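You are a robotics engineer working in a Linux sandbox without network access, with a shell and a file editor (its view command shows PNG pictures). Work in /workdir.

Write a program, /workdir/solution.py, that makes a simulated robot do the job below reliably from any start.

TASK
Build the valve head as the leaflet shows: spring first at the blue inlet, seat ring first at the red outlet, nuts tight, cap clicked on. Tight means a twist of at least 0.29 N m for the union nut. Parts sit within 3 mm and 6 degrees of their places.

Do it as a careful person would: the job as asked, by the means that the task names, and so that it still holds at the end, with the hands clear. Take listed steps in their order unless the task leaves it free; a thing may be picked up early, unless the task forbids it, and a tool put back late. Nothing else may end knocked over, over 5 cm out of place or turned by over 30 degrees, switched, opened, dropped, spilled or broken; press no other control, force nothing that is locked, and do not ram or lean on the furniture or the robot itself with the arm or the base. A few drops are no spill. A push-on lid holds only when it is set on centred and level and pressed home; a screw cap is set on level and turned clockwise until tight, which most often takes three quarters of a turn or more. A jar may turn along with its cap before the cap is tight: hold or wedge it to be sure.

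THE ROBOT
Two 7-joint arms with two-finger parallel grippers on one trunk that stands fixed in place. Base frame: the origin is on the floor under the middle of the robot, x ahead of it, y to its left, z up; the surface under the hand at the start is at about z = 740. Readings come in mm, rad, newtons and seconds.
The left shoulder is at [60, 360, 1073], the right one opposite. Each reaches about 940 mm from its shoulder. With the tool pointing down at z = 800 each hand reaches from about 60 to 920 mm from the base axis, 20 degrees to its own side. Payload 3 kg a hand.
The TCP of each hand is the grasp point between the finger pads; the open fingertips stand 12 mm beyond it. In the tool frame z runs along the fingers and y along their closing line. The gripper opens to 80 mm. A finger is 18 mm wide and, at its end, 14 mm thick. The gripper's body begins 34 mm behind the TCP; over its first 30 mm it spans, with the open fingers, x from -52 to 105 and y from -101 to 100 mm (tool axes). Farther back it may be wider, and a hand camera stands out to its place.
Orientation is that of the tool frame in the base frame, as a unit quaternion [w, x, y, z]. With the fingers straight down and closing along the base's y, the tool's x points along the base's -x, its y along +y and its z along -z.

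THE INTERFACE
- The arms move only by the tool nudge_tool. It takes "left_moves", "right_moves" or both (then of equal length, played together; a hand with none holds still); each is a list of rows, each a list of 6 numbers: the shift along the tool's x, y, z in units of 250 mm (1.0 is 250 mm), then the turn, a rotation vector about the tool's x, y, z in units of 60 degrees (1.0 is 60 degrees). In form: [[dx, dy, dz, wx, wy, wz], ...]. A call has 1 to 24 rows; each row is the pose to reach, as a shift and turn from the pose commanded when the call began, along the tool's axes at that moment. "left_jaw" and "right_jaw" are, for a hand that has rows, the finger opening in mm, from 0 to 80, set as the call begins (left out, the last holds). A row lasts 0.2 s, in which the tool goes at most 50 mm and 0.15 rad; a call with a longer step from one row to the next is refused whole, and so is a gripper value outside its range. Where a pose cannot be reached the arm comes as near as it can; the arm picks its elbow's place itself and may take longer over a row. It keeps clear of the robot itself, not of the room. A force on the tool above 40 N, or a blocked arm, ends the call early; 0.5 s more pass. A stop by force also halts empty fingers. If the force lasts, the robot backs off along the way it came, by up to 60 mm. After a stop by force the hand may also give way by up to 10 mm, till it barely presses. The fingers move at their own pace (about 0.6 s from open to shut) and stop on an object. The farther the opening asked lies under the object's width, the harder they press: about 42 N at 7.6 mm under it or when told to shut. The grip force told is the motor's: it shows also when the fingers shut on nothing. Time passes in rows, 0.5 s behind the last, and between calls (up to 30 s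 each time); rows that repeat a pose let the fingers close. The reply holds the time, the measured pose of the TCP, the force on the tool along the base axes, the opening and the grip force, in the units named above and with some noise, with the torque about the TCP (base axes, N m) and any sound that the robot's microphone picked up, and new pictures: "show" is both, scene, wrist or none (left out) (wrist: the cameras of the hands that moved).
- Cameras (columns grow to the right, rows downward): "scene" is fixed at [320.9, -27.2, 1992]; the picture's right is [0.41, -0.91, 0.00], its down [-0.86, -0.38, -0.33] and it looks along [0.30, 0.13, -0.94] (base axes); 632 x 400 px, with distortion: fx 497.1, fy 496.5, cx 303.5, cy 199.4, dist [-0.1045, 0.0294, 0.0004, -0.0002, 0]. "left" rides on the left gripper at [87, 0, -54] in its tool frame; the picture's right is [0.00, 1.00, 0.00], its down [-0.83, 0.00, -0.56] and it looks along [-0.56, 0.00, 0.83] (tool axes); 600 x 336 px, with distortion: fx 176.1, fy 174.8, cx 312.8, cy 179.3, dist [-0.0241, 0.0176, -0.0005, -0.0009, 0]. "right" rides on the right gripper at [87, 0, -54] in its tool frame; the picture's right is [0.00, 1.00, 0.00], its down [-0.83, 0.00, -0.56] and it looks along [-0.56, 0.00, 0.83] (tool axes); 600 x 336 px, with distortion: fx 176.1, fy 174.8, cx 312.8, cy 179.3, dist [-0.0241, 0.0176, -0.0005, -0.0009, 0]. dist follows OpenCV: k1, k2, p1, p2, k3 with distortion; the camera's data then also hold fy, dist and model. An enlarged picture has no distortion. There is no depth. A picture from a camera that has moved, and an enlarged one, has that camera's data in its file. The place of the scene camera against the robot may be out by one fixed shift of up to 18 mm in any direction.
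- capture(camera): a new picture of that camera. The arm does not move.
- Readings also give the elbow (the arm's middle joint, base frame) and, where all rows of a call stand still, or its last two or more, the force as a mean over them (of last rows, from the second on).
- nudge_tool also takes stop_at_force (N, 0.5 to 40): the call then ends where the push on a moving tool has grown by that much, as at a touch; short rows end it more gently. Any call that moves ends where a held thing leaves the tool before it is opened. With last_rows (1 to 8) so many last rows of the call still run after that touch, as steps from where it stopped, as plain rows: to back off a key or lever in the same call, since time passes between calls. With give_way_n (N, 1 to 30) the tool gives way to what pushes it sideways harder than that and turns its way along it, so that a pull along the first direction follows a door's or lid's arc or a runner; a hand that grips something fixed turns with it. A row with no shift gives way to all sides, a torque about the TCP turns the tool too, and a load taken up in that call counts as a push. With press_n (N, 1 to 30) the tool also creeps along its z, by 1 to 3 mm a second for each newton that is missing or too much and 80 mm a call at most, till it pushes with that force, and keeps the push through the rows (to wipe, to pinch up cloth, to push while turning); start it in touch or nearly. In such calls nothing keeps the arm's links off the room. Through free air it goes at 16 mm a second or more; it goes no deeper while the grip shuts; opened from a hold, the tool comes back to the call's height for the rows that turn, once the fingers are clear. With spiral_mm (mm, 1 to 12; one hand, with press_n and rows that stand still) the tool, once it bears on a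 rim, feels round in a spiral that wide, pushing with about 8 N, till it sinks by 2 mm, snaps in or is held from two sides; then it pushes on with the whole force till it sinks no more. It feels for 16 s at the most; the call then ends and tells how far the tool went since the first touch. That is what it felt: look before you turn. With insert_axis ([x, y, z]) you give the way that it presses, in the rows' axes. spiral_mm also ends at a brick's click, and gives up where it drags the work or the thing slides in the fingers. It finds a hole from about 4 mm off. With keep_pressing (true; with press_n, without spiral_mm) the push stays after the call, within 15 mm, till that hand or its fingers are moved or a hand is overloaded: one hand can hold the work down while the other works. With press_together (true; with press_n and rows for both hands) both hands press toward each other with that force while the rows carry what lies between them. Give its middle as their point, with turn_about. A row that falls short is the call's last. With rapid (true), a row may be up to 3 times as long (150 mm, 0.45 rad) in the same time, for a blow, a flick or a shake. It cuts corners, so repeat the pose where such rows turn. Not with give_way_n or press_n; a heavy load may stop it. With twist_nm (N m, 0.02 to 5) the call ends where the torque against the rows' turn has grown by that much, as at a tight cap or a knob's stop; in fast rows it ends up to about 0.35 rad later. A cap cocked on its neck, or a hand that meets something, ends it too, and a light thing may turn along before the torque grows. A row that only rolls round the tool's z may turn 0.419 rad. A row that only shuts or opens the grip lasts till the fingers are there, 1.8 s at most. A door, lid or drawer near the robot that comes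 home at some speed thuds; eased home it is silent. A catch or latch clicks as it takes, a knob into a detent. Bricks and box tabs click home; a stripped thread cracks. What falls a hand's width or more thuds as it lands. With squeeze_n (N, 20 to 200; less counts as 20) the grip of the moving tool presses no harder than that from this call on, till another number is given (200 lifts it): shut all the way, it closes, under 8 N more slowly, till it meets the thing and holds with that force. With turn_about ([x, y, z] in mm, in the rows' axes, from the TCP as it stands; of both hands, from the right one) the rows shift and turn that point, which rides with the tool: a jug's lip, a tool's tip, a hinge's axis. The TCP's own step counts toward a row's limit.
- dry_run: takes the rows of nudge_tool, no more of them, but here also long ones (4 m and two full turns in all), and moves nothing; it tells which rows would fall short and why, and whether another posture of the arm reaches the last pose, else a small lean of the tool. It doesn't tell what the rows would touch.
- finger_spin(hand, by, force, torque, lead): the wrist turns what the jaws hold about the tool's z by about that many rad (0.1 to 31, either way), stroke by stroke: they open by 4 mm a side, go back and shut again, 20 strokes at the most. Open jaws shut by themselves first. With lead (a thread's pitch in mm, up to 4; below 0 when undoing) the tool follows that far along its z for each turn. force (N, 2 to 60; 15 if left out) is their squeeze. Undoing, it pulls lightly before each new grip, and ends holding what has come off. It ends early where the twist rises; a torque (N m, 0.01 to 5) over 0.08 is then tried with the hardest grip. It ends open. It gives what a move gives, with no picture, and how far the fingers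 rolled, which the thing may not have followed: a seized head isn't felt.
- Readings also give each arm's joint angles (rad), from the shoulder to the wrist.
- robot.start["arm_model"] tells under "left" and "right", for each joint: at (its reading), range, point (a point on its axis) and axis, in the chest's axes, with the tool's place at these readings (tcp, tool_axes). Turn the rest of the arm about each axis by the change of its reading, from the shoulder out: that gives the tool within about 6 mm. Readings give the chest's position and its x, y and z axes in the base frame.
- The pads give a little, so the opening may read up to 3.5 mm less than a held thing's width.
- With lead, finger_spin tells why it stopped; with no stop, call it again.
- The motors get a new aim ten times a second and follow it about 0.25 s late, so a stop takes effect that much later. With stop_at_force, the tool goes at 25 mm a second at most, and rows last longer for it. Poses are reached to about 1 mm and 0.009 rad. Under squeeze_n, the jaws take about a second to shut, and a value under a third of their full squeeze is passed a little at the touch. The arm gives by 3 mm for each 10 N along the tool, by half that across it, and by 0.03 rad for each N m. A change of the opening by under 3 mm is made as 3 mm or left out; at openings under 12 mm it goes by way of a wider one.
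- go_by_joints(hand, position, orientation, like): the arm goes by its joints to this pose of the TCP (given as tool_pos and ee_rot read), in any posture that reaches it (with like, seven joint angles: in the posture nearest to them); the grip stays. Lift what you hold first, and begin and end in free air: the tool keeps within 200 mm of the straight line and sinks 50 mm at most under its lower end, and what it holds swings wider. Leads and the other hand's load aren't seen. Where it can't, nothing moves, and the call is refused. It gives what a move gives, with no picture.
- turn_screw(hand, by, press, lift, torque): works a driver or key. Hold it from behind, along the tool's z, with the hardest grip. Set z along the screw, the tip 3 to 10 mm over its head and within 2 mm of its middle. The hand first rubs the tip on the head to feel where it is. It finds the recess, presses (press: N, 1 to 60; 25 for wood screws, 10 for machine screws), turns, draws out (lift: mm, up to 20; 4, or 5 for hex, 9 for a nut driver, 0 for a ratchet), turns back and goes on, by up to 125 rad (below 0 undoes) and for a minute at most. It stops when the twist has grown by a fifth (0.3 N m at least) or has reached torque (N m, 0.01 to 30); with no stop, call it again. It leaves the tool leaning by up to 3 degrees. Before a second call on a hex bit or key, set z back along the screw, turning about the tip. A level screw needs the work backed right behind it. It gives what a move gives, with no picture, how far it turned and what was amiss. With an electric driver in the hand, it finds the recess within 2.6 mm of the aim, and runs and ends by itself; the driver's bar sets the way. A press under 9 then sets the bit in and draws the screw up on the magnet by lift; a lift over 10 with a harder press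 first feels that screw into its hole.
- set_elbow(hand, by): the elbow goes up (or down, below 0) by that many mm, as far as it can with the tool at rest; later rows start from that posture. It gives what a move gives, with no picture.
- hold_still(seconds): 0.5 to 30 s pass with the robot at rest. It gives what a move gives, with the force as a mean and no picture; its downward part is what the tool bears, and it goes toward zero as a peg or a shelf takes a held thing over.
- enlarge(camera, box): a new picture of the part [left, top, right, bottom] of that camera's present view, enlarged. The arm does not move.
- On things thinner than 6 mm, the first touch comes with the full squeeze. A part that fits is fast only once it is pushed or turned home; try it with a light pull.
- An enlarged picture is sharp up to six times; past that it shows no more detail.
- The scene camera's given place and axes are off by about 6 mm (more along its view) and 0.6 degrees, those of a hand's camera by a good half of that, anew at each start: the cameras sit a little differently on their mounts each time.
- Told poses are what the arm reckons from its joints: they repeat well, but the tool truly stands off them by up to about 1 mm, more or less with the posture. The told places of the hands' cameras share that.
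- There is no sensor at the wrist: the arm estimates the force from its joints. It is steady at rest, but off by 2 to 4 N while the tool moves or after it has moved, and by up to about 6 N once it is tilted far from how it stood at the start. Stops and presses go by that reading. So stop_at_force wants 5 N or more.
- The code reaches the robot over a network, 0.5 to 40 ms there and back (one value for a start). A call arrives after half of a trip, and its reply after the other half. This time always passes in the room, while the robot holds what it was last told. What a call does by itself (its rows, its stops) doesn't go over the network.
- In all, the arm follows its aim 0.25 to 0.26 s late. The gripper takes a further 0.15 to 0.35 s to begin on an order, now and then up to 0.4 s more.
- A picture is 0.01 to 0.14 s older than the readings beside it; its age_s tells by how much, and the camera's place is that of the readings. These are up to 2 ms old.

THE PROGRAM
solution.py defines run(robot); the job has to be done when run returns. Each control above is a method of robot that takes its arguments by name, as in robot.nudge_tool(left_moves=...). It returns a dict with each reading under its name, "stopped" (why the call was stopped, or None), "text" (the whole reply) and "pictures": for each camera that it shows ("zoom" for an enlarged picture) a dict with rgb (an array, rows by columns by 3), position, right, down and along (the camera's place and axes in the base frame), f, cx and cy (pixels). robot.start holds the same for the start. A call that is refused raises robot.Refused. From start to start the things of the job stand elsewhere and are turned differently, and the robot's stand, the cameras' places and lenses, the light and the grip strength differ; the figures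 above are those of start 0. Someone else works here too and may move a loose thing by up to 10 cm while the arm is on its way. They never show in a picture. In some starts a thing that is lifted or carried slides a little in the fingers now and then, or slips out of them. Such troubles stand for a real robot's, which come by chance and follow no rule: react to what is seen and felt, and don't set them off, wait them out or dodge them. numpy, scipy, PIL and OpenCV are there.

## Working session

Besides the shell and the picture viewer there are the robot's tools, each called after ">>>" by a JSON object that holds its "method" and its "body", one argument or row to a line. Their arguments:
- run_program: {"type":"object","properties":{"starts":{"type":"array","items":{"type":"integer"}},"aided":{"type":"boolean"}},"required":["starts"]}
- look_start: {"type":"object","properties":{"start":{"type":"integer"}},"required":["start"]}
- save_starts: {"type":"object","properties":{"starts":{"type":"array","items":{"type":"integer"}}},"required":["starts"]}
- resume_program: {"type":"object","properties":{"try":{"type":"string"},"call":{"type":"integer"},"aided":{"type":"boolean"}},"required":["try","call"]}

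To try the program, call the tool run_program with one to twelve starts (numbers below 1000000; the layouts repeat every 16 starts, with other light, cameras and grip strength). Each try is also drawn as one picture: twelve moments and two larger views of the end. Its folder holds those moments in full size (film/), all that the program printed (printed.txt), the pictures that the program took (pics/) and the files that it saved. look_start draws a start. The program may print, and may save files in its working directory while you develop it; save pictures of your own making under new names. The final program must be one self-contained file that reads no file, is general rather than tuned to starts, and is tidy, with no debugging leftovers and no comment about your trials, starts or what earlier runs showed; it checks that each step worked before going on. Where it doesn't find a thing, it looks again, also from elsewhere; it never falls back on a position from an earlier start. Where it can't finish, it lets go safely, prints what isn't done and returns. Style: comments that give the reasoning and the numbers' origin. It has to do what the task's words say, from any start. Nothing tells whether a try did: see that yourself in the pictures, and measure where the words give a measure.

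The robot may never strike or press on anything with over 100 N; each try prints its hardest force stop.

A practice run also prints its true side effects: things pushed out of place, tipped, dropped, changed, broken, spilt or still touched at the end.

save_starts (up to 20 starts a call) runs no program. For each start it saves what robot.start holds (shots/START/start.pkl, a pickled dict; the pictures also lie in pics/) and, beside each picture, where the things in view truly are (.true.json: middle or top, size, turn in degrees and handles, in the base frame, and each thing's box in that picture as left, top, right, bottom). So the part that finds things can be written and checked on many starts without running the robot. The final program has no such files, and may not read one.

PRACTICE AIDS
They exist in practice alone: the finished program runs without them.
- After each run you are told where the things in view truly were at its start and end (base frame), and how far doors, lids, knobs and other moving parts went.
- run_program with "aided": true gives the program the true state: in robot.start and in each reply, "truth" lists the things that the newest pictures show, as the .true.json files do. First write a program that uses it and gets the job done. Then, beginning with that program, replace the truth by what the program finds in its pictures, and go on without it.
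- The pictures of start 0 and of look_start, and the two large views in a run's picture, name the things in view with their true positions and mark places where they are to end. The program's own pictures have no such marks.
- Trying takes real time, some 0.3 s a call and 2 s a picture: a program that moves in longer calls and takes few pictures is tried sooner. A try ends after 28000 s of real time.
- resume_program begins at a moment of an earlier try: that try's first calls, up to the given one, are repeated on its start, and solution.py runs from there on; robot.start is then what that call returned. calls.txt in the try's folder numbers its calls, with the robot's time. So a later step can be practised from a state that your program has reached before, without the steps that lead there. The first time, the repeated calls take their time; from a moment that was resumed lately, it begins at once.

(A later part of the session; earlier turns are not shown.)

```bash
cd /workdir; sed -n 1,520p src/d_job.py
```

```text
# ---------------------------------------------------------------- the job

# The leaflet's steps, each with the height of the fitted part's middle over the bench (the port's
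# floor and the parts' heights added up). The outlet's nut goes on before the inlet's.
Step = collections.namedtuple("Step", "shape colour height")
STEPS = [Step(*step) for step in (
    (SPRING, "blue", 24.5), (RING, "red", 20), (BALL, "blue", 41), (BALL, "red", 33), (RING, "blue", 53),
    (SPRING, "red", 49), (GASKET, "blue", 62), (GASKET, "red", 62), (TAIL, "blue", 86.5), (NOZZLE, "red", 91),
    (NUT, "red", 67), (NUT, "blue", 67), (CAP, "red", 113))]

# tips: the fingertips' height over the part's foot; width: what the gripper reads on it; sink: how
# far the foot goes into the port (the cap: over the nozzle) before it is let go; slack: by how
# much it may stop short of that. The fingers can't follow into a port, so small parts are held
# high up and sunk till the tips reach the rim. The flanges and the nut come to rest 2 mm in.
# A gasket is squashed to 24 mm to get a hold on it, and springs back as it drops into its recess.
Hold = collections.namedtuple("Hold", "tips width sink slack")
HOLDS = {SPRING: Hold(11, 28.5, 10, 3), RING: Hold(8, 28.5, 8, 2.5), BALL: Hold(7, 20.5, 7, 3),
         GASKET: Hold(0, 24, 0, 2), TAIL: Hold(22, 19.8, 3, 3.8), NOZZLE: Hold(14, 18.2, 3, 3.8),
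         NUT: Hold(11, 53, 2.5, 4), CAP: Hold(6, 18.2, 12, 4)}

Grip = collections.namedtuple("Grip", "hand at axes gap")
PITCHES = 0, 10, -10, 15, -15, 20, -20, 25, -25, 32, -32, -40, -48      # a leaning hand reaches farther
LEANS = -48, 25         # the farthest pitches at which the hand can bring its fingertips to the mat
# What the fingertips sweep as they close on a gasket from 45 mm to 24, from the point between them.
STROKE = np.array(list(itertools.product(np.linspace(-9, 9, 13), np.r_[-36.5:-12:11j, 12:36.5:11j], [0])))


class Job:
    def __init__(self, robot):
        self.rig, self.bench = Rig(robot), Bench()
        self.hands = Hand(self.rig, "left"), Hand(self.rig, "right")
        self.hand = None            # the one at work; the other is parked
        self.main = self.hands[0]   # the one that reaches both ports
        self.steps = list(STEPS)    # those still to do
        self.ready = False          # whether the load sits in the fingers as the port needs it
        self.delivered = False      # whether this step's part may be in the port by now
        self.looks = 0              # how many surveys and hunts have been made
        self.trails = {}            # by shape: where a part was last seen before it went missing
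        self.mistaken = []          # what a survey has shown in this step that wasn't there
        self.bad_grips = []         # those that have failed in this step
        self.clearance = 10         # kept under the hand and its load on the way

    # ------------------------------------------------------------ getting about

    def use(self, hand):
        """Park the other arm beside the trunk, and bring this one over the bench."""
        if hand is not self.hand:
            self.park(self.hands[hand is self.hands[0]])
            self.hand = hand
            hand.sweep([(self.lookout(hand), DOWN)] * 2)
            if hand.mat is None:
                view = hand.look(level(hand.at) + UP * self.bench.top, 150)
                hand.mat = np.median(tint(view.rgb)[..., :2], axis=(0, 1))

    def lookout(self, hand):
        """A place over the near half of the bench, higher than anything that stands there."""
        return np.array([520.0, 160.0 * hand.sign, self.bench.top + 280])

    def park(self, hand):
        if hand is self.hand:
            self.travel(self.lookout(hand), DOWN)
        hand.sweep([(np.array([400.0, 340.0 * hand.sign - 40, self.bench.top + 300]), DOWN)])

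    def route(self, at, axes, outline):
        """The poses of the lowest way there, and how high each must be at least.

        Someone may have moved a loose part by 100 mm since it was seen, so the hand keeps over
        it that far round. Where it would swing into a leaflet or a wall, it draws back before it
        turns; only where that doesn't help does it pass closer than 12 mm.
        """
        hand, start, end = self.hand, self.hand.aim, (at, axes)
        back = [(p + 130 * unit(level(self.lookout(hand) - p)), r) for p, r in (start, end)]
        for margin in (12, 6, 0):
            heights, routes = self.bench.heights(margin, astray=90), []
            for corners in ([start, end], [start, back[0], end], [start, back[1], end], [start, *back, end]):
                poses = [start] + [pose for leg in zip(corners, corners[1:]) for pose in hand.line(*leg, 20, 7)]
                floor = np.array([p[2] + self.bench.overlap(heights, hand.placed(p, r, outline)) for p, r in poses])
                floor += self.clearance
                cost = max(floor.max(), start[0][2], at[2], self.bench.top + 165) + 10 * len(corners)
                routes.append((cost, poses, floor))
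            _, poses, floor = min(routes, key=lambda route: route[0])
            if floor.max() < self.bench.top + 320 + self.clearance:
                return poses, floor
        raise Mishap("a wall or a leaflet is in the hand's way")

    def travel(self, at, axes, jaw=None):
        """Go there with room to spare all round, ending higher if need be. A load is carried low."""
        hand, start = self.hand, self.hand.aim
        poses, floor = self.route(at, axes, hand.outline(jaw))
        last = max(at[2], floor[-1])
        floor = ndimage.maximum_filter1d(floor, 3)
        floor[[0, -1]] = np.maximum(floor[[0, -1]], [start[0][2], last])
        if hand.load:
            floor = ndimage.grey_closing(floor, 7, mode="nearest")
        else:
            floor = np.maximum(floor, [p[2] for p, _ in poses])
            floor = np.minimum(np.maximum.accumulate(floor), np.maximum.accumulate(floor[::-1])[::-1])
        way = [(level(p) + UP * z, r) for (p, r), z in zip(poses, floor)]
        # The arm lags by a quarter of a second; repeated poses keep it from cutting the corners.
        arrived = ((floor[0] < start[0][2] + 2 or hand.move(*way[0], step=25))
                   and hand.sweep([*way[1:], way[-1], *[(level(at) + UP * last, axes)] * 2]))
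        self.check_grip()
        if not arrived:
            if self.clearance > 10:
                hand.unwind(self.lookout(hand))
            self.clearance = min(self.clearance + 20, 50)
            raise Mishap("the arm was stopped on its way")
        if jaw is not None:
            hand.open(jaw)

    def attains(self, at, axes):
        """Whether the working hand can get to that pose, well clear of leaflets and walls."""
        return self.hand.reaches(at, axes) and self.bench.overlap(self.bench.fence, self.hand.placed(at, axes)) < 0

    def view(self, target, axes, distance, slant, radius):
        self.travel(viewpoint(target, axes, distance, slant), axes)
        return self.hand.look(target, radius)

    # ------------------------------------------------------------ getting to know the bench

    def survey(self):
        """Overlapping pictures of all that this arm can reach, the last row leaning to see farther.
        Each survey is taken from places a little aside from those of the one before."""
        views, aside = [], -30 * abs(toward(50 * self.looks) - EX) * [0.8, self.hand.sign, 0]
        self.looks += 1
        for row, (x, pitch) in enumerate(((440, 0), (570, 0), (700, 0), (810, 22))):
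            for y in (360 if row else 310, 160, -30)[::(-1) ** row]:
                target = np.array([x, y * self.hand.sign, self.bench.top]) + aside
                axes = posture(0, pitch)
                if self.bench.overlap(self.bench.fence, self.hand.placed(viewpoint(target, axes, 346, 15), axes)) < 40:
                    views.append(self.view(target, axes, 346, 15, 150))
        self.bench.surveys[self.hand] = views
        self.bench.chart()
        return views

    def take_stock(self, views):
        self.bench.take_stock(views, [step.shape for step in self.steps], self.mistaken)

    def begin(self):
        """Find the body, calibrate the camera on it, touch it for its height, and list the parts."""
        bench = self.bench
        for hand in self.hands:
            self.use(hand)
            views = self.survey()
            if bench.find_body(views):
                break
        else:
            raise Mishap("the valve body is nowhere to be seen")
        port, sights = self.sight_port()
        self.calibrate(port, sights, 4.0)
        self.touch(port)
        self.calibrate(port, sights, 0.15)
        for view in views:
            view.correct(hand.mount)
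        bench.chart()
        bench.find_body(views)
        self.take_stock(views)
        self.main = next((hand for hand in self.hands if all(
            hand.reaches(stack[0].at + 45 * UP, posture(0)) for stack in bench.stacks.values())), hand)

    def landmark(self, stack):
        """What shows best where a port is: its rim, or the nut that covers that."""
        return next((thing for thing in stack if thing.shape is NUT), stack[0])

    def sight_port(self):
        """Pictures of the nearer port from all sides, from near and far, and with the tool leaning."""
        hand = self.hand
        mark = min(map(self.landmark, self.bench.stacks.values()), key=lambda thing: norm(thing.at - hand.shoulder))
        sights = []
        for yaw, pitch, distance, slant in ((0, 0, 230, 20), (0, 0, 130, 8), (70, 0, 140, 35), (0, 20, 150, 25),
                                            (0, -20, 150, 42), (-70, 0, 140, 35), (0, 0, 140, 35)):
            axes = posture(heading(mark.at - hand.shoulder) + yaw, pitch)
            if self.attains(viewpoint(mark.top, axes, distance, slant), axes):
                sights.append(self.view(mark.top, axes, distance, slant, 42))
        return mark, sights

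    def calibrate(self, mark, sights, height_doubt):
        """Find the camera's error on its mount that makes all the sights agree on the mark's top."""
        hand = self.hand
        for _ in range(2):
            seen = []
            for view in sights:
                view.correct(hand.mount)
                others, ray = self.bench.neighbours(mark), unit(mark.top - view.eye)
                match = refine(search(mark, [view], 14, others), [view], shifts(4 * ray), others)
                if match.score > 0.45:
                    seen.append((view, (match.top - view.eye) @ view.axes))
            if len(seen) < 4:
                raise Mishap("the port doesn't show well enough to calibrate the camera")

            def errors(x):
                # Doubts: the mount as told; a sight 0.25 mm across the ray and 1 mm along it.
                errors = [x[:3] / 3.5, x[3:6] / 0.35, [(x[8] - mark.top[2]) / height_doubt]]
                for view, own in seen:
                    view.correct(x[:6])
                    error = (x[6:] - view.eye) @ view.axes - own
                    errors.append((error - 0.75 * (error @ unit(own)) * unit(own)) / 0.25)
                return np.concatenate(errors)

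            x = least_squares(errors, np.r_[hand.mount, mark.top], loss="soft_l1", f_scale=2).x
            hand.mount, hand.calibrated = x[:6], True
            stack = next(stack for stack in self.bench.stacks.values() if mark in stack)
            self.bench.shift(stack, (x[6:] - mark.top) * [1, 1, height_doubt > 1])

    def touch(self, port):
        """Set both fingertips on the port's rim: a picture tells heights less well than that."""
        hand, axes = self.hand, self.hand.aim[1]
        self.travel(port.top + UP * (TIP + 10), axes, jaw=27)
        if hand.feel(port.top + UP * (TIP - 8), step=1.5, force=6):
            raise Mishap("the fingertips found no rim on the port")
        self.bench.top = hand.at[2] - TIP - PORT.height
        for stack in self.bench.stacks.values():
            stack[0].at[2] = self.bench.top + PORT.height / 2

    def employ(self, hand):
        """Take up work with that hand, calibrating its camera the first time."""
        self.use(hand)
        if not hand.calibrated:
            self.calibrate(*self.sight_port(), 0.15)

    def hunt(self, shape, near, reach):
        """Look at a place from three sides for a part that may have fallen over, or onto something."""
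        hand, target = self.hand, level(near) + UP * (self.bench.top + 20)
        self.looks += 1
        bearing = heading(target - hand.shoulder) + 25 * (self.looks % 3 - 1)
        sides = ((60, 0, 25), (0, 0, 2), (-60, 0, 25), (0, 0, 42), (-30, 0, 42), (30, 0, 42),
                 (0, 22, 20), (-25, 18, 40), (25, 18, 40), (0, 25, 42))
        poses = [(posture(bearing + yaw, pitch), distance, slant)
                 for distance in (150 + 1.5 * reach, 290) for yaw, pitch, slant in sides]
        poses = [pose for pose in poses if self.attains(viewpoint(target, *pose), pose[0])][:3]
        views = [self.view(target, *pose, reach + 30) for pose in poses]
        thing = self.bench.identify(shape, target, reach, views) if len(views) > 1 else None
        if thing:
            thing = self.bench.standing(shape, thing.at) if self.bench.stands(thing) else thing
            thing.certain = True
            self.bench.note(thing)
        return thing

    def doubt(self, thing):
        """Look for a listed part anew from close by."""
        self.bench.loose.remove(thing)
        if not self.hunt(thing.shape, thing.at, 24):
            self.forget(thing.shape, thing.at)
            self.mistaken.append(thing)

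    def locate(self, shape):
        """The nearest part of that shape. If none is listed, survey the bench again, then hunt at what
        is new on the mat, where the part went missing and round the body; then the same with the other arm."""
        bench = self.bench
        for hand in (None, self.main, *self.hands[::-1], *self.hands[::-1]):
            if hand:
                self.employ(hand)
                views = self.survey()
                self.take_stock(views)
                ports = [stack[0].at for stack in bench.stacks.values()]
                trail = self.trails.get(shape, ports[0])
                places = [(at, 28) for at in sorted(bench.strays(views), key=lambda at: norm(at - trail))[:3]]
                places += [(at, 58) for at in sorted(ports, key=lambda at: norm(at - trail))]
                places += [(trail, 50)] * all(norm(level(at - trail)) > 40 for at in ports)
                for near, reach in places:
                    if bench.listed(shape) or self.hunt(shape, near, reach):
                        break
            if bench.listed(shape):
                return min(bench.listed(shape), key=lambda thing: norm(thing.at - self.hand.at))
        raise Failure(f"no {shape.name} is to be seen")

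    def forget(self, shape, at):
        """A part has gone missing there: strike all of its shape off the list, so that they are sought anew."""
< truncated lines 271-288 >
...axes[:, 2]
            askew = abs(axes[2, 1]) * (thing.tilt <= 3)     # then one finger comes lower than the other
            return Grip(hand, at + 10 * askew * UP, axes, HOLDS[shape].width + 22), 200 * askew
        # A gasket is 4 mm thick, and pops out from under fingertips that take in less than 3 of them
        # on its lower side. Rails and cups stand in their way, so places a little aside are tried too.
        aside = np.array(list(itertools.product(range(-7, 8), range(-4, 5, 2), [0])))
        tips = thing.at + aside @ axes.T
        swept = tips[:, None] + STROKE @ axes.T
        droop = shape.radius * abs(thing.axis @ axes[:, 1])
        depth = np.minimum((swept[..., 2] - self.bench.ground(swept, 1.2)).min(1) - 0.4, droop + 3)
        tips -= depth[:, None] * UP
        costs = (6 * np.maximum(droop + 2.5 - depth, 0) ** 2 + 1.5 * droop + 0.7 * abs(aside[:, 1])
                 + (((thing.at - tips) @ axes[:, 0]) / 4) ** 4)
        return Grip(hand, tips[costs.argmin()] - TIP * axes[:, 2], axes, 45), costs.min()

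    @staticmethod
    def postures(thing):
        """The tool's axes worth trying. A part that lies is taken across its axis, if need be from
        a little aside. If it leans, the closing line leans with it, as far as there is room for that.
        A tall one that stands may be taken with the closing line aslant, to reach into a narrow corner."""
        if 50 < thing.tilt < 130:
            return [turn(roll * thing.axis) @ posture(heading(thing.axis) + flip, pitch)
                    for roll, flip, pitch in itertools.product(range(-24, 25, 8), (0, 180), PITCHES)]
        level_ones = [posture(yaw, pitch) for pitch, yaw in itertools.product(PITCHES, range(-180, 180, 10))]
        if thing.tilt > 3:
            return [turn_onto(axes[:, 1], unit(axes[:, 1] - share * thing.axis * (thing.axis @ axes[:, 1]))) @ axes
                    for axes, share in itertools.product(level_ones, (0, 0.6, 1))]
        slants = (0, 15, -15, 25, -25) if thing.shape in (TAIL, NOZZLE) else (0,)
        return [axes @ turn(slant * EX) for axes, slant in itertools.product(level_ones, slants)]

    def plan(self, thing):
        """The best grip: within reach, with room round the hand, and if it can be, ready to insert."""
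        bench = self.bench
        solid = [bench.heights(margin, 0, thing) for margin in (2, 6, 10, 16)]
        unknown = bench.heights(6, 70, thing)
        options = []
        for hand, axes in itertools.product(self.hands, self.postures(thing)):
            at = thing.at - 8 * axes[:, 2]
            if hand.reaches(at, axes) and hand.reaches(at + 70 * UP, axes) and abs(axes[2, 1]) < 0.6:
                direct = angle(axes[:, 2], -UP) < 0.5 and hand is self.main and thing.tilt < 6
                cost = 8 * (not direct) + 8 * (hand is not self.main) + 7 * (hand is not self.hand)
                cost += 0.2 * angle(axes[:, 2], -UP) + 0.012 * norm(turn_of(axes @ hand.axes.T))
                cost += 0.006 * abs(hand.split(at, axes)[0])
                cost += 6 * sum(norm(turn_of(axes @ bad.axes.T)) < 25 for bad in self.bad_grips)
                # The tilt that is left when the hand has leant as far as it can to stand the part up.
                left = min(angle(posture(0, lean) @ axes.T @ thing.axis, UP) for lean in (*LEANS, 0))
                cost += 0.7 * max(left - 24, 0)
                options.append((cost, hand, axes))
        best = 200, None        # a grip that lacks more would hardly take hold
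        for cost, hand, axes in sorted(options, key=lambda option: option[0]):
            if cost >= best[0]:
                break
            grip, lack = self.grip_at(hand, thing, axes)
            points = hand.placed(grip.at, axes, np.vstack([HULL, fingers(grip.gap)]) - UP)
            met = [bench.overlap(heights, points) > 0 for heights in (*solid, unknown)]
            eye = grip.at + 55 * UP + axes @ CAMERA
            hidden = bench.overlap(solid[1], np.linspace(thing.at, eye, 30)[3:]) > 0
            cost += lack + np.dot(met, (np.inf if met[0] else 0, 12, 4, 2, 3)) + 5 * hidden
            best = min(best, (cost, grip), key=lambda option: option[0])
        if best[1] is None:
            (self.shove if thing.certain else self.doubt)(thing)
            raise Mishap(f"there was no room to take the {thing.shape.name}")
        return best[1]

    def shove(self, thing):
        """Push a part by 30 to 80 mm with the shut fingers, the way that leaves it the most room."""
        bench, tool, tips = self.bench, np.vstack([HULL, fingers(0)]), fingers(0)[fingers(0)[:, 2] == TIP]
        narrow, wide, room = bench.heights(0, 0, thing), bench.heights(2, 0, thing), bench.room(thing)
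        skin = thing.placed(thing.shape.outline(300 * UP)[0])
        options = []
        for hand, bearing, yaw, pitch, aside in itertools.product(self.hands, range(0, 360, 15), range(0, 360, 90),
                                                                  (0, 20, -20, -35), (0, 8, -8)):
            way, axes = toward(bearing), posture(bearing + yaw, pitch)
            pads = (tips - TIP * UP) @ axes.T
            behind = ((skin - thing.at) @ way).min() - (pads @ way).max() - 5
            start = (thing.at + behind * way + aside * np.cross(UP, way) - TIP * axes[:, 2]
                     - UP * (pads[:, 2].min() + thing.extent[1] / 2))
            if not hand.reaches(start + 40 * UP, axes):
                continue
            steps, points = np.outer(np.arange(0, 81, 10), way), hand.placed(start, axes, tool)
            rises = np.maximum.accumulate([max(bench.overlap(wide, points + step) + 1, 0) for step in steps])
            low = rises < 0.8 * thing.extent[1]
            if low.sum() > 3 and hand.reaches(start + steps[low][-1], axes):
                step, rise, path = steps[low][-1], rises[low][-1], skin + steps[low, None]
                cost = (600 * (narrow[bench.cell(path)] > path[..., 2] + 4).mean() + abs(pitch) / 4 + abs(aside)
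                        + rise - min(room[bench.cell(thing.at + step)], 60) + 10 * (hand is not self.hand)
                        + 30 * sum(norm(level(bad.at - start)) < 20 for bad in self.bad_grips))
                options.append((cost, Grip(hand, start + rise * UP, axes, 0), step))
        if not options:
            raise Failure(f"the {thing.shape.name} lies where the fingers can't get at it")
        _, push, step = min(options, key=lambda option: option[0])
        self.bad_grips.append(push)
        self.employ(push.hand)
        self.travel(push.at + 40 * UP, push.axes, jaw=0)
        if self.hand.feel(push.at, step=3):
            self.hand.feel(push.at + step, step=3)
            self.hand.move(self.hand.aim[0] - 4 * unit(step))
        self.forget(thing.shape, thing.at + step)

    def examine(self, thing):
        """Look at a loose part from close by and put its place right."""
        hand, bench, shape, others = self.hand, self.bench, thing.shape, self.bench.neighbours(thing)
        views = [hand.look(thing.at, thing.extent[0] + 22)]
        if shape is not GASKET and bench.stands(thing):
            match = refine(search(thing, views, 14, others), views, (), others)
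        else:
            # It may lean on something, at a height that only a second look from the side can tell.
            guesses = [thing] + [Thing(shape, thing.at, axes) for axes in lies(shape)[:7] if shape is GASKET]
            match = max((search(guess, views, 14, others) for guess in guesses), key=lambda match: match.score)
            leans = turns(*6 * match.axes.T[:2]) * (shape is not BALL)
            freedoms = leans + shifts(4 * unit(match.at - views[0].eye))
            match = refine(match, views, freedoms, others)
            if match.score > 0.4:
                axes = [posture(heading(-hand.axes[:, 0]) + yaw, pitch)
                        for pitch in (0, 20, -30) for yaw in (-50, 50, -90, 90, 0, -135, 135, 180)]
                poses = [(viewpoint(match.at, r, 145, slant), r) for r in axes for slant in (33, 44)]
                pose = next((pose for pose in poses if self.attains(*pose) and angle(
                    pose[0] + pose[1] @ CAMERA - match.at, views[0].eye - match.at) > 24), None)
                if pose:
                    self.travel(*pose)
                    views.append(hand.look(match.at, match.extent[0] + 22))
                match = refine(match, views, freedoms, others)
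            if shape is GASKET:
                # Where that has it within 2 mm of resting on something, it does rest there.
                underside = match.placed(np.vstack([circle(r, -2, 48)[0] for r in (12.5, 15, 17.5)]))
                afloat = (underside[:, 2] - bench.ground(underside, 0)).min()
                if abs(afloat) < 2:
                    match.at[2] -= afloat
                    match = refine(match, views, turns(EX, EY), others)
        likely = match.score > 0.5 and colour_share(match, views[0], others) > 0.25
        if not (likely or thing.certain and match.score > 0.35):
            self.bad_grips.append(Grip(hand, *hand.aim, hand.gap))
            self.doubt(thing)
            raise Mishap(f"the {shape.name} is not where and as it was thought to be")
        thing.at, thing.axes = match.at, match.axes

    def pick(self, shape):
        thing = self.locate(shape)
        grip = self.plan(thing)
        for _ in range(3):
            self.employ(grip.hand)
            self.travel(grip.at + 55 * UP, grip.axes, jaw=grip.gap)
            self.examine(thing)
            before, grip = grip, self.plan(thing)
            if grip.hand is before.hand:
                break
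        hand, bench = self.hand, self.bench
        if shape is GASKET or norm(turn_of(grip.axes @ before.axes.T)) > 1 or norm(grip.at - before.at) > 8:
            # Look once more from this very posture, in which the arm's small errors cancel.
            self.travel(grip.at + 40 * UP, grip.axes, jaw=grip.gap)
            view, others = hand.look(thing.at, thing.extent[0] + 22), bench.neighbours(thing)
            match = refine(search(thing, [view], 4, others), [view], (), others)
            thing.at, thing.axes = match.at, match.axes
            if shape is GASKET and bench.rack and RACK.relief(bench.rack.own(thing.at), 25) > 0:
                bench.rack = refine(bench.rack, [view], (), [thing])
            grip = self.grip_at(hand, thing, grip.axes)[0]
        self.bad_grips.append(grip)
        hand.move(level(grip.at) + UP * hand.aim[0][2], grip.axes)
        if hand.feel(grip.at + 10 * UP, step=5):
            hand.settle(grip.at + 10 * UP, grip.axes, 0.6 if shape is GASKET else 1.0)
            if hand.feel(grip.at, step=2, force=6) and shape is GASKET:
                hand.settle(grip.at, grip.axes, 0.5)
        if hand.at[2] - grip.at[2] > (1.9 if shape is GASKET else 3):
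            self.forget(shape, thing.at)
            raise Mishap(f"the fingers met something above the {shape.name}")
        self.close_on(thing, grip)
        self.bad_grips.pop()

    def unhook(self, gasket):
        """With a cup or a rail's end in its hole a gasket is stiff, and pops out of the fingers if it is
        lifted off that. So it is tipped up on its lower edge, by the 14 degrees that take its upper
        side over a cup, and drawn that way till it gives."""
        hand, (at, axes) = self.hand, self.hand.aim
        way = max((side * unit(level(axes[:, 0])) for side in (-1, 1)), key=lambda way: (
            20 * way @ gasket.axis + hand.reaches(at, turn(14 * np.cross(UP, way)) @ axes)))
        edge, tip = gasket.at + GASKET.radius * way - 2 * UP, max(14 - gasket.tilt, 0) * np.cross(UP, way)
        hand.play([(edge + turn(share * tip) @ (at - edge) + 3 * share * way + 0.3 * UP, turn(share * tip) @ axes)
                   for share in (0.25, 0.5, 0.75, 1, 1)], trust=0)
        hand.feel(hand.aim[0] + 22 * way + UP, force=15, trust=0)
        hand.play([hand.aim] * 2, trust=0)
        swing = hand.axes @ axes.T
        gasket.at, gasket.axes = hand.at + swing @ (gasket.at - at), swing @ gasket.axes

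    def squash(self, gasket, grip):
        """Close on a gasket, which takes 3 N. If it takes more, it is hooked on the rack, or a finger
        has met that: then try a little higher. Tells whether it had to be unhooked."""
        hand = self.hand
        for _ in range(3):
            at = hand.at
            hand.play([hand.aim] * 2, trust=0, jaw=HOLDS[GASKET].width, squeeze_n=20)
            if hand.read("grip_force") < 6 and norm(hand.at - at) < 1.5:
                return False
            if abs(hand.gap + 1.2 - 2 * GASKET.radius) < 1:     # the pads give by 1.2 mm
                self.unhook(gasket)
                return True
            hand.open(grip.gap)
            hand.settle(at + 0.9 * UP, grip.axes, 0.4)
        raise Mishap("the rack is in the way of the fingers")

    def close_on(self, thing, grip):
        """Shut the fingers, and note how the part sits in them while its height is still known."""
        hand, shape, others = self.hand, thing.shape, self.bench.neighbours(thing)
        unhooked = self.squash(thing, grip) if shape is GASKET else hand.shut(20)
        if abs(hand.gap - HOLDS[shape].width) > 2.2 or hand.read("grip_force") < 1:
            hand.open(grip.gap)
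            raise Mishap(f"the fingers did not close on the {shape.name} as they should")
        self.bench.loose.remove(thing)
        # The fingers centre it and square it up along their closing line.
        y = hand.axes[:, 1]
        at, axis = thing.at + y * ((hand.at - thing.at) @ y), unit(thing.axis - y * (thing.axis @ y))
        view = hand.look(at, thing.extent[0] + 12)
        if shape is GASKET:
            held, freedoms = Thing(OVAL, at, np.c_[np.cross(y, axis), y, axis]), turns(5 * y)
        else:
            held, freedoms = Thing(shape, at, turn_onto(thing.axis, axis) @ thing.axes), ()
        hand.held = refine(search(held, [view], 3, others), [view], freedoms, others)
        hand.load_gap = hand.gap
        self.ready = (hand is self.main and angle(hand.axes[:, 2], -UP) < 2 and hand.held.tilt < 6
                      and (not unhooked if shape is GASKET else self.bench.stands(thing)))

    def check_grip(self):
        """Notice a part that has shifted or slipped out. Close to its port, it may well have fallen in."""
        hand = self.hand
        self.ready &= hand.gap > hand.load_gap - 2.5
        if hand.load and (hand.gap < 5 or hand.read("grip_force") < 0.8):
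            step, hand.load = self.steps[0], None
            self.forget(step.shape, hand.at)
            self.delivered = norm(level(hand.at - self.due(step).at)) < 50
            raise Mishap(f"the {step.shape.name} slipped out of the fingers")

    def check_load(self):
        """See how the part sits in the fingers now. One picture can't tell a slide along the
        fingers from one across them, so a part that has slid is no longer ready for the port."""
```

```bash
cd /workdir; sed -n 520,870p src/d_job.py; cat dev/flip2.py; cat dev/x6.py
```

```text
        fingers from one across them, so a part that has slid is no longer ready for the port."""
        hand, held = self.hand, self.hand.held
        view = hand.look(held.at, held.extent[0] + 14)
        y = hand.axes[:, 1]
        plane = unit(np.cross(y, held.at - view.eye)), 0.3 * y
        freedoms = turns(5 * y) * (held.shape is not BALL)
        match = refine(search(held, [view], 7, plane=plane, spun=False), [view], freedoms, plane=plane)
        lean = angle(match.axis, -hand.axes[:, 2]) - 5 * (held.shape in (SPRING, OVAL))     # these show it less well
        if abs((match.at - held.at) @ plane[0]) > (3 if held.shape is BALL else 1.1) or lean > 3.5:
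            hand.held, self.ready = match, False
        else:
            hand.held = Thing(held.shape, held.at + y * ((match.at - held.at) @ y) / 2, held.axes)

    def rise(self, axes):
        """How high the TCP is when the load rests on the mat, or the fingertips are just off it."""
        load = self.hand.load
        lowest = Thing(load.shape, axes @ load.at, axes @ load.axes)
        return max(lowest.extent[1] - lowest.at[2], 1.2 - (fingers(60) @ axes[2]).min())

    def free_places(self, pitch, leans):
        """Bare places on the mat that the main hand reaches, the best first. With each come the pose
        that sets the load down there and the axes to look from; there is also room for the `leans`."""
        hand, bench, room = self.hand, self.bench, self.bench.room()
        ports = np.mean([stack[0].at for stack in bench.stacks.values()], axis=0)
        # Nearer is better, but not at the cost of room for the fingers and, by the ports, the hand.
        costs = (bench.distance(hand.at) + 6 * np.maximum(55 - room, 0) + 6 * np.maximum(140 - bench.distance(ports), 0)
                 + 1e4 * ((bench.distance(self.main.shoulder) > 740) | (room < 30)))
        heights, outline = bench.heights(14, 0), np.vstack([HULL, fingers(60)])
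        # The hand is to turn little, and to point away from the shoulder if it leans.
        outward = unit(level(hand.at - hand.shoulder))
        yaws = sorted(range(-180, 180, 10),
                      key=lambda yaw: -toward(yaw + 90) @ hand.axes[:, 1] - 2 * posture(yaw, pitch)[:, 2] @ outward)
        for _ in range(150):
            spot = np.r_[bench.places.reshape(-1, 2)[costs.argmin()], bench.top]
            costs[bench.distance(spot) < 20] = np.inf
            for yaw in yaws:
                axes, upright = posture(yaw, pitch), posture(yaw, max(pitch, 0))
                poses = [(spot - level(axes @ hand.load.at) + self.rise(axes) * UP, axes),
                         (viewpoint(spot, upright, 130, 28), upright),
                         *((spot + 17 * UP, posture(yaw, lean)) for lean in leans)]
                if all(hand.reaches(*pose) and bench.overlap(heights, hand.placed(*pose, outline)) < 1
                       for pose in poses):
                    yield spot, poses[0], upright
                    costs[bench.distance(spot) < 60] = np.inf
                    break

    def vacant(self, spot, axes):
        """Whether a fresh picture shows bare mat round the spot."""
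        radius = self.hand.held.extent[0] + 12
        view = self.view(spot, axes, 130, 28, radius + 10)
        points = np.vstack([spot + circle(r, 0, 30)[0] for r in np.arange(3, radius, 4)])
        points = points[view.unhidden(points, [self.hand.held])]
        return len(points) == 0 or view.sample(view.paint("mat"), points[None]).mean() > 0.8

    def set_down(self):
        """Stand the load upright on free mat, where the main hand can take it from straight above.

        One that had fallen over is turned up as far as the hand can lean, and tips the last 35
        degrees by itself. If that isn't enough, it is laid where the hand can lean both ways."""
        hand, bench, shape = self.hand, self.bench, self.steps[0].shape
        self.travel(hand.aim[0] + 15 * UP, hand.aim[1])
        self.check_load()
        tilts = {pitch: angle(posture(0, pitch) @ hand.load.axis, UP) for pitch in range(-62, 36)
                 if self.rise(posture(0, pitch)) + (HULL @ posture(0, pitch)[2]).min() > 1.5}
        least = min(tilts.values())
        wanted = 95 if 35 < least < 90 else 0
        # Leaning by more than 52 degrees is hard on the arm's reach, and is left for when much is gained.
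        pitch = min(tilts, key=lambda pitch: (tilts[pitch] - wanted) ** 2 / 60 + max(-52 - pitch, 0))
        places = itertools.islice(self.free_places(pitch, LEANS if least > 35 else ()), 4)
        at, axes = next((pose for spot, pose, upright in places if self.vacant(spot, upright)), (None, None))
        if at is None:
            self.take_stock(self.survey())
            raise Mishap("there is no free place on the mat")
        self.travel(at + 25 * UP, axes)
        hand.feel(at + 6 * UP, step=5)
        hand.feel(at - 0.3 * UP, step=3, force=6)
        self.check_grip()
        if hand.at[2] > at[2] + 12:
            raise Mishap(f"the {shape.name} met something above the mat")
        held = hand.held
        self.release()
        bench.note(Thing(shape, held.at, held.axes) if least > 35 else bench.standing(shape, held.foot))

    def release(self):
        hand = self.hand
        gap = 46 if hand.load.shape is OVAL else hand.gap + 9
        hand.load = None
        hand.open(gap)
        hand.move(hand.aim[0] + 14 * UP, step=5)

    # ------------------------------------------------------------ fitting

    def window(self, colour):
        """The yaws, clockwise, at which the gripper's bar stays 30 degrees clear of the other port:
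        if they are within reach, those with the camera on the side away from it."""
        port, other = (self.bench.stacks[c][0].at for c in sorted(self.bench.stacks, key=lambda c: c != colour))
        return max(([yaw for yaw in heading(other - port) + flip + np.arange(60, -61, -10)
                     if self.main.reaches(port + 50 * UP, posture(yaw))] for flip in (0, 180)),
                   key=lambda yaws: min(len(yaws), 11))

    def align(self, colour):
        """Put the port's place right from a picture, and return the point where the next part enters."""
        stack = self.bench.stacks[colour]
        mark = self.landmark(stack)
        view = self.hand.look(mark.top, 45)
        others = self.bench.neighbours(mark) + [self.hand.held] * bool(self.hand.load)
        match = refine(search(mark, [view], 14, others), [view], (), others)
        if match.score < 0.45:
            self.bench.find_body(self.survey())
            raise Mishap(f"the {colour} port is no longer where it was")
        self.bench.shift(stack, match.at - mark.at)
        if not (self.hand.load and self.hand.load.shape is CAP):
            return stack[0].top
        nozzle = next(thing for thing in stack if thing.shape is NOZZLE)
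        return refine(nozzle, [view], turns(EX, EY), [mark, self.hand.held]).top

    def insert(self, shape, colour):
        """Sink the load into the port; it is let go only if it went in."""
        hand, stack, yaws = self.hand, self.bench.stacks[colour], self.window(colour)
        axes = posture(yaws[0] if shape is NUT else yaws[len(yaws) // 2])
        highest = max(thing.top[2] for thing in stack)

        def tcp(foot):
            return foot - axes @ hand.load.foot

        def check():
            self.check_grip()
            self.check_load()
            if not self.ready:
                raise Mishap(f"the {shape.name} has slid in the fingers")

        self.travel(tcp(level(stack[0].at) + UP * max(stack[0].top[2] + 42, highest + 22)), axes)
        check()
        mouth = self.align(colour)
        above = tcp(level(mouth) + UP * (highest + 3))
        goal = tcp(mouth - UP * HOLDS[shape].sink)
        goal[2] = max(goal[2], stack[0].top[2] + TIP + 0.3)
        hand.move(level(above) + UP * hand.aim[0][2], axes)
        if hand.feel(above, step=5):
            hand.settle(above, axes)
            check()
            self.delivered = True
            if shape is NUT and hand.feel(tcp(mouth + 3 * UP), step=3):
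                hand.settle(tcp(mouth + 3 * UP), axes)
            # A chamfer may stop the first push while it draws the part to the middle.
            for _ in range(2):
                if hand.at[2] - goal[2] > 0.8:
                    hand.feel(level(hand.aim[0]) + UP * goal[2], step=2, force=6, trust=0)
        self.check_grip()
        if hand.at[2] - goal[2] > HOLDS[shape].slack:
            raise Mishap(f"the {shape.name} did not go into the {colour} port")
        if shape is GASKET:
            hand.settle(goal, axes)
        self.release()

    def screw(self, colour):
        """Run the nut down in strokes, then tighten it in small steps with the twist read at rest.

        The thread (2 mm pitch) runs freely for three turns, and the twist then grows by about
        0.06 N m a degree. The reading scatters by 0.1 N m about a zero that a stroke with open
        fingers shows, so 0.5 is asked for where 0.29 is needed. A weak grip slips instead, with a
        mean twist of 0.25 and twice that at each of the nut's 16 flutes: then it has to pass some.
        Bearing down keeps the body from turning along.
        """
        hand, yaws, turned, slowly = self.hand, self.window(colour), 0.0, False
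        # Any lower, and the gripper's bar would stand on the nozzle.
        at = self.bench.stacks[colour][0].top + UP * 19.6
        self.travel(at + 40 * UP, posture(yaws[0]), jaw=64)
        hand.feel(at)
        idle, twists = [], [0.0] * 20
        for yaw in yaws[1:]:
            hand.move(at, posture(yaw), turn_step=3)
            idle.append(hand.read("torque")[2])
        while turned < 6 * 360:
            yaw = yaws[0]
            hand.move(at, posture(yaw), jaw=64)
            hand.settle(at, posture(yaw), 0.6)
            hand.shut(60)
            if abs(hand.gap - HOLDS[NUT].width) > 2.5:
                raise Mishap(f"the fingers did not close on the {colour} nut")
            middle, tight = hand.aim[0], False
            while yaw > yaws[-1] + 1 and not tight:
                slowly |= turned + yaw - yaws[-1] > 2.75 * 360
                step = 3 if twists[-1] > 0.15 else 7 if slowly else yaw - yaws[-1]
                yaw, turned = yaw - step, turned + step
                if slowly:
                    hand.move(middle - 4 * UP, posture(yaw), turn_step=3, trust=0)
                    twists.append(hand.read("torque")[2] - np.mean(idle))
                    tight = np.mean(twists[-2:]) > 0.5 or np.mean(twists[-20:]) > 0.18
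                elif not hand.move(middle - UP * step / 180, posture(yaw), trust=0, twist_nm=0.5):
                    slowly = True
                    break
            hand.move(hand.at, hand.axes, trust=0)      # ease off before the fingers open
            hand.open(64)
            if tight:
                hand.move(at + 40 * UP, step=10)
                return
        raise Mishap(f"the {colour} nut does not get tight")

    def click(self, cap):
        """Press the cap home with the shut fingertips; it takes about 11 N, and the arm gives 0.4 mm a newton."""
        hand, axes = self.hand, self.hand.aim[1]
        self.travel(cap.top + UP * (TIP + 12), axes)
        hand.open(0)
        hand.feel(cap.top + UP * (TIP - 3), step=2, force=6)
        at = hand.at
        for depth in (7, 10, 13):
            hand.move(at - UP * depth, step=1.5, trust=0)
            if "snap" in self.rig.heard:
                break
        hand.move(at + UP * 15, step=4, trust=0)
        if "snap" not in self.rig.heard:
            raise Mishap("the cap did not click")

    def due(self, step):
        """The part where the leaflet wants it."""
        return Thing(step.shape, level(self.bench.stacks[step.colour][0].at) + UP * (self.bench.top + step.height))

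    def inspect(self, step, raised=(0,), turned=0):
        """The part as a picture shows it at its place, or by one of the `raised` heights over that.
        The port's place is put right from the same picture. Parts in the port are seen from above."""
        stack, yaws = self.bench.stacks[step.colour], self.window(step.colour)
        inside = self.due(step).top[2] < stack[0].top[2]
        poses = [(posture(yaws[len(yaws) // 2] + turned + more), 125, 4 if inside else 30)
                 for more in (0, 45, -45, 90, -90, 135, -135, 180)]
        target = stack[0].top if inside else self.due(step).at
        pose = next((p for p in poses if self.attains(viewpoint(target, *p), p[0])), poses[0])
        view = self.view(target, *pose, 38)
        if inside:
            port = refine(search(stack[0], [view], 4), [view])
            self.bench.shift(stack, (port.at - stack[0].at) * (port.score > 0.45))
        freedoms = [] if inside else shifts(2 * UP) + turns(3 * EX, 3 * EY)
        matches = [search(Thing(step.shape, self.due(step).at + UP * height), [view], 5, stack) for height in raised]
        return max((refine(match, [view], freedoms, stack) for match in matches),
                   key=lambda match: match.score - 0.004 * match.at[2])

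    def prod(self, step):
        """Push down a spring or ring that hangs in the bore, with one finger in and one outside.
        The finger widens toward its root, and fits down to 22 mm under the rim."""
        port, yaws = self.bench.stacks[step.colour][0], self.window(step.colour)
        axes = posture(yaws[len(yaws) // 2])
        over = port.top + 19.5 * axes[:, 1] + UP * (TIP + 5)
        self.travel(over + 10 * UP, axes, jaw=22)
        self.hand.settle(over, axes)
        self.hand.feel(level(over) + UP * (TIP + max(self.due(step).top[2], port.top[2] - 22)), step=3)
        self.hand.move(over, step=5)

    def centre(self, gasket, colour):
        """Push a gasket that rides on the rim into its recess, by closing to its width just over the rim."""
        hand, port = self.hand, self.bench.stacks[colour][0]
        at = port.top + UP * (TIP + 0.8)
        options = [posture(yaw) for yaw in range(-180, 180, 10) if hand.reaches(at, posture(yaw))]
        axes = max(options, key=lambda axes: abs(axes[:, 1] @ (gasket.at - port.at)))
        self.travel(at + 10 * UP, axes, jaw=56)
        hand.feel(at, step=2)
        hand.settle(at, axes)
        hand.open(34)
        hand.open(46)
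        hand.move(at + 14 * UP, step=5)

    def confirm(self, step):
        """See that the part lies in the port as it should, and help it there if it doesn't."""
        shape, colour, _ = step
        port = self.bench.stacks[colour][0]
        raised = {SPRING: (0, 10, 20, 30, 40), RING: (0, 10, 20, 30, 40), NUT: (0, 6)}.get(shape, (0,))
        raised = [height for height in raised if self.due(step).foot[2] + height < port.top[2] + 2 or not height]
        # A gasket that stays within 2.5 mm of the middle is over its recess, and the flange presses it in.
        for turned, allowed in ((0, 1.2), (60, 1.6), (-60, 2.5), (0, 2.5)):
            seen = self.inspect(step, raised, turned)
            off = seen.at - self.due(step).at
            if seen.score < 0.4:
                continue
            if shape in (SPRING, RING) and off[2] > 15:
                self.prod(step)
            elif shape is GASKET and norm(off) > allowed:
                self.centre(seen, colour)
            elif shape.colour not in ("metal", "yellow") or (seen.tilt < 3 and norm(level(seen.foot - port.at)) < 2.2):
                return
        self.delivered = False
        if seen.score > 0.4 and shape in (TAIL, NOZZLE, NUT, CAP):
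            self.bench.note(seen)
            raise Mishap(f"the {shape.name} sits askew on the {colour} port")
        if seen.score > 0.4:
            raise Failure(f"the {shape.name} is stuck in the {colour} port")
        self.forget(shape, port.top)
        raise Mishap(f"the {shape.name} is not in the {colour} port")

    def fit(self, step):
        """One step of the leaflet, with fresh attempts for as long as they may help."""
        shape, colour, _ = step
        self.bad_grips, self.mistaken, self.rig.heard, self.clearance, self.delivered = [], [], "", 10, False
        for _ in range(24):
            try:
                if not (self.hand.load or self.delivered):
                    self.pick(shape)
                if self.hand.load:
                    self.delivered = False
                    if not self.ready:
                        self.set_down()
                        continue
                    self.insert(shape, colour)
                self.confirm(step)
                if shape is NUT:
                    self.screw(colour)
                    if self.inspect(step, (0, 6)).at[2] > self.due(step).at[2] + 3:
                        raise Failure(f"the {colour} nut has jammed on its way down")
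                if shape is CAP:
                    self.click(self.due(step))
                    self.confirm(step)
                self.bench.stacks[colour].append(self.due(step))
                return
            except Mishap as mishap:
                print(f"Trying again: {mishap}.")
        raise Failure(f"the {shape.name} could not be fitted to the {colour} port")

    def attempt(self, action, times):
        """Do that, trying again after a mishap; False if it never went well."""
        for _ in range(times):
            try:
                action()
                return True
            except Mishap as mishap:
                print(f"Trying again: {mishap}.")
        return False

    def withdraw(self):
        """Put down what is still held, and take the hand away."""
        if self.hand.load:
            self.set_down()
        self.park(self.hand)

    def run(self):
        try:
            if not self.attempt(self.begin, 3):
                raise Failure("the work could not be begun")
            while self.steps:
                self.fit(self.steps[0])
                self.steps.pop(0)
            print("The valve head is built.")
        except Failure as failure:
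            print(f"Giving up: {failure}. Not done:",
                  ", ".join(f"{shape.name} at the {colour} port" for shape, colour, _ in self.steps))
        self.attempt(self.withdraw, 3)


def run(robot):
    Job(robot).run()
exec(open('/workdir/dev/flip.py').read().split('SH=')[0])
SH={'cap':CAP,'union nut':NUT}
MOUTH={s:Turned(s.name,s.colour,s.face,[(s.section[0][0],0),(s.radius,0),(s.radius,1),(s.section[0][0],1,1)]) for s in SH.values()}
out=[]
for f in sorted(glob.glob('/workdir/runs/0[345]*/rec.pkl')):
    try: rec=pickle.load(open(f,'rb'))
    except Exception: continue
    for r in rec:
        if r['shape'] in SH and r['ctx']=='examine' and r['truth'] and (r['truth']['tilt']<3 or r['truth']['tilt']>177) and abs(r['truth']['centre'][2]-749.5)<2 and norm(r['end'][0]-r['truth']['centre'])<4:
            v=recview(r); s=SH[r['shape']]
            t=Thing(s,level(r['end'][0])+UP*(740.2+s.height/2)); t=refine(search(t,[v],14),[v])
            m=search(Thing(MOUTH[s],t.top-UP/2),[v],1.2,step=0.4).score
            g=tint(v.rgb)[...,2].copy(); R=s.section[0][0]
            a,b=(v.sample(g,(t.top+circle(k,0,24)[0])[None]).mean() for k in (R-2,R+1.3))
            out.append((r['shape'],r['truth']['tilt']>90,m,a-b))
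for s in SH:
    for fl in (False,True):
        for k in (2,3):
            d=np.array([x[k] for x in out if x[0]==s and x[1]==fl])
            print(s,'flipped' if fl else 'upright',len(d),['circle','dark'][k-2],np.round(np.sort(d)[[0,1,2,len(d)//2,-3,-2,-1]],2))


# drop experiment: let parts fall (over the body, or tilted over the mat) and recover them
def run(robot):
    global _job
    _job=j=Job(robot); rng=np.random.default_rng(int(abs(robot.start['left_tool_pos'][0])*10)+SEED)
    def ready(shape):
        for _ in range(12):
            try:
                if not j.hand.load: j.pick(shape)
                if j.ready: return True
                j.set_down()
            except Mishap as m:
                dbg('PRINT  M:',m)
                if _<5: print(' M:',str(m)[-38:])
        return False
    try:
        j.begin()
        for shape in SHAPES(rng):
            j.steps.sort(key=lambda s:s.shape is not shape); j.bad_grips=[]; j.mistaken=[]; TW[:]=[]; j.clearance=10
            if not ready(shape): print('could not pick',shape.name); break
            twins=j.bench.listed(shape)
            h=j.hand; a,b=(s[0].top for s in j.bench.stacks.values()); mode=rng.random()<OVER_BODY
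            if mode:
                for _ in range(100):
                    c=(a+b)/2+unit(b-a)*rng.uniform(-80,80)+np.cross(UP,unit(b-a))*rng.uniform(-36,36)
                    if min(norm(c-a),norm(c-b))>16: break
                ax=posture(0); j.travel(c+UP*30-ax@h.load.foot,ax)
            else:
                j.set_down(); t=j.bench.loose[-1]
                ready(shape); twins=j.bench.listed(shape); pitch=rng.choice([-62,-50])
                ax=next((p for p in (posture(y,pitch) for y in rng.permutation(np.arange(-180,180,10))) if j.attains(level(t.at)+UP*800,p)),posture(0))
                j.travel(level(t.at)+UP*rng.uniform(790,830),ax)
            h.play([h.aim]*3,jaw=h.gap+20); h.load=None; j.forget(shape,h.at); TW[:]=twins
            j.view(level(h.at)+UP*760,posture(0),300,10,150)
            print('DROP',shape.name,'body' if mode else 'mat',_r(h.at,0),[(t['centre'],t['tilt']) for t in _truth if t['name']==_NM[shape.name] and not any(norm(o.at-t['centre'])<8 for o in twins)])
            n=_mycall.n
            try: ok=ready(shape)
            except Failure as f: ok=False; print(' F:',f)
            TW[:]=[]; print(' ->',ok,_mycall.n-n,'calls')
            if j.hand.load: j.attempt(j.set_down,3)
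            if not ok: j.steps=[s for s in j.steps if s.shape is not shape]; j.bench.loose=[o for o in j.bench.loose if o.shape is not shape]
    except Exception: print(traceback.format_exc()[-1200:])
    _save()
SEED=1; OVER_BODY=0.65; TW=[]
_listed=Bench.listed; _take=Job.take_stock
def _ts(self,views):
    Bench.listed=_listed; _take(self,views)
    Bench.listed=lambda b,shape:[t for t in _listed(b,shape) if not any(norm(level(t.at-o.at))<12 for o in TW)]
Job.take_stock=_ts
def SHAPES(rng): return [[NOZZLE,TAIL,CAP,SPRING,RING,NUT,GASKET][i] for i in rng.permutation(7)[:5]]
```

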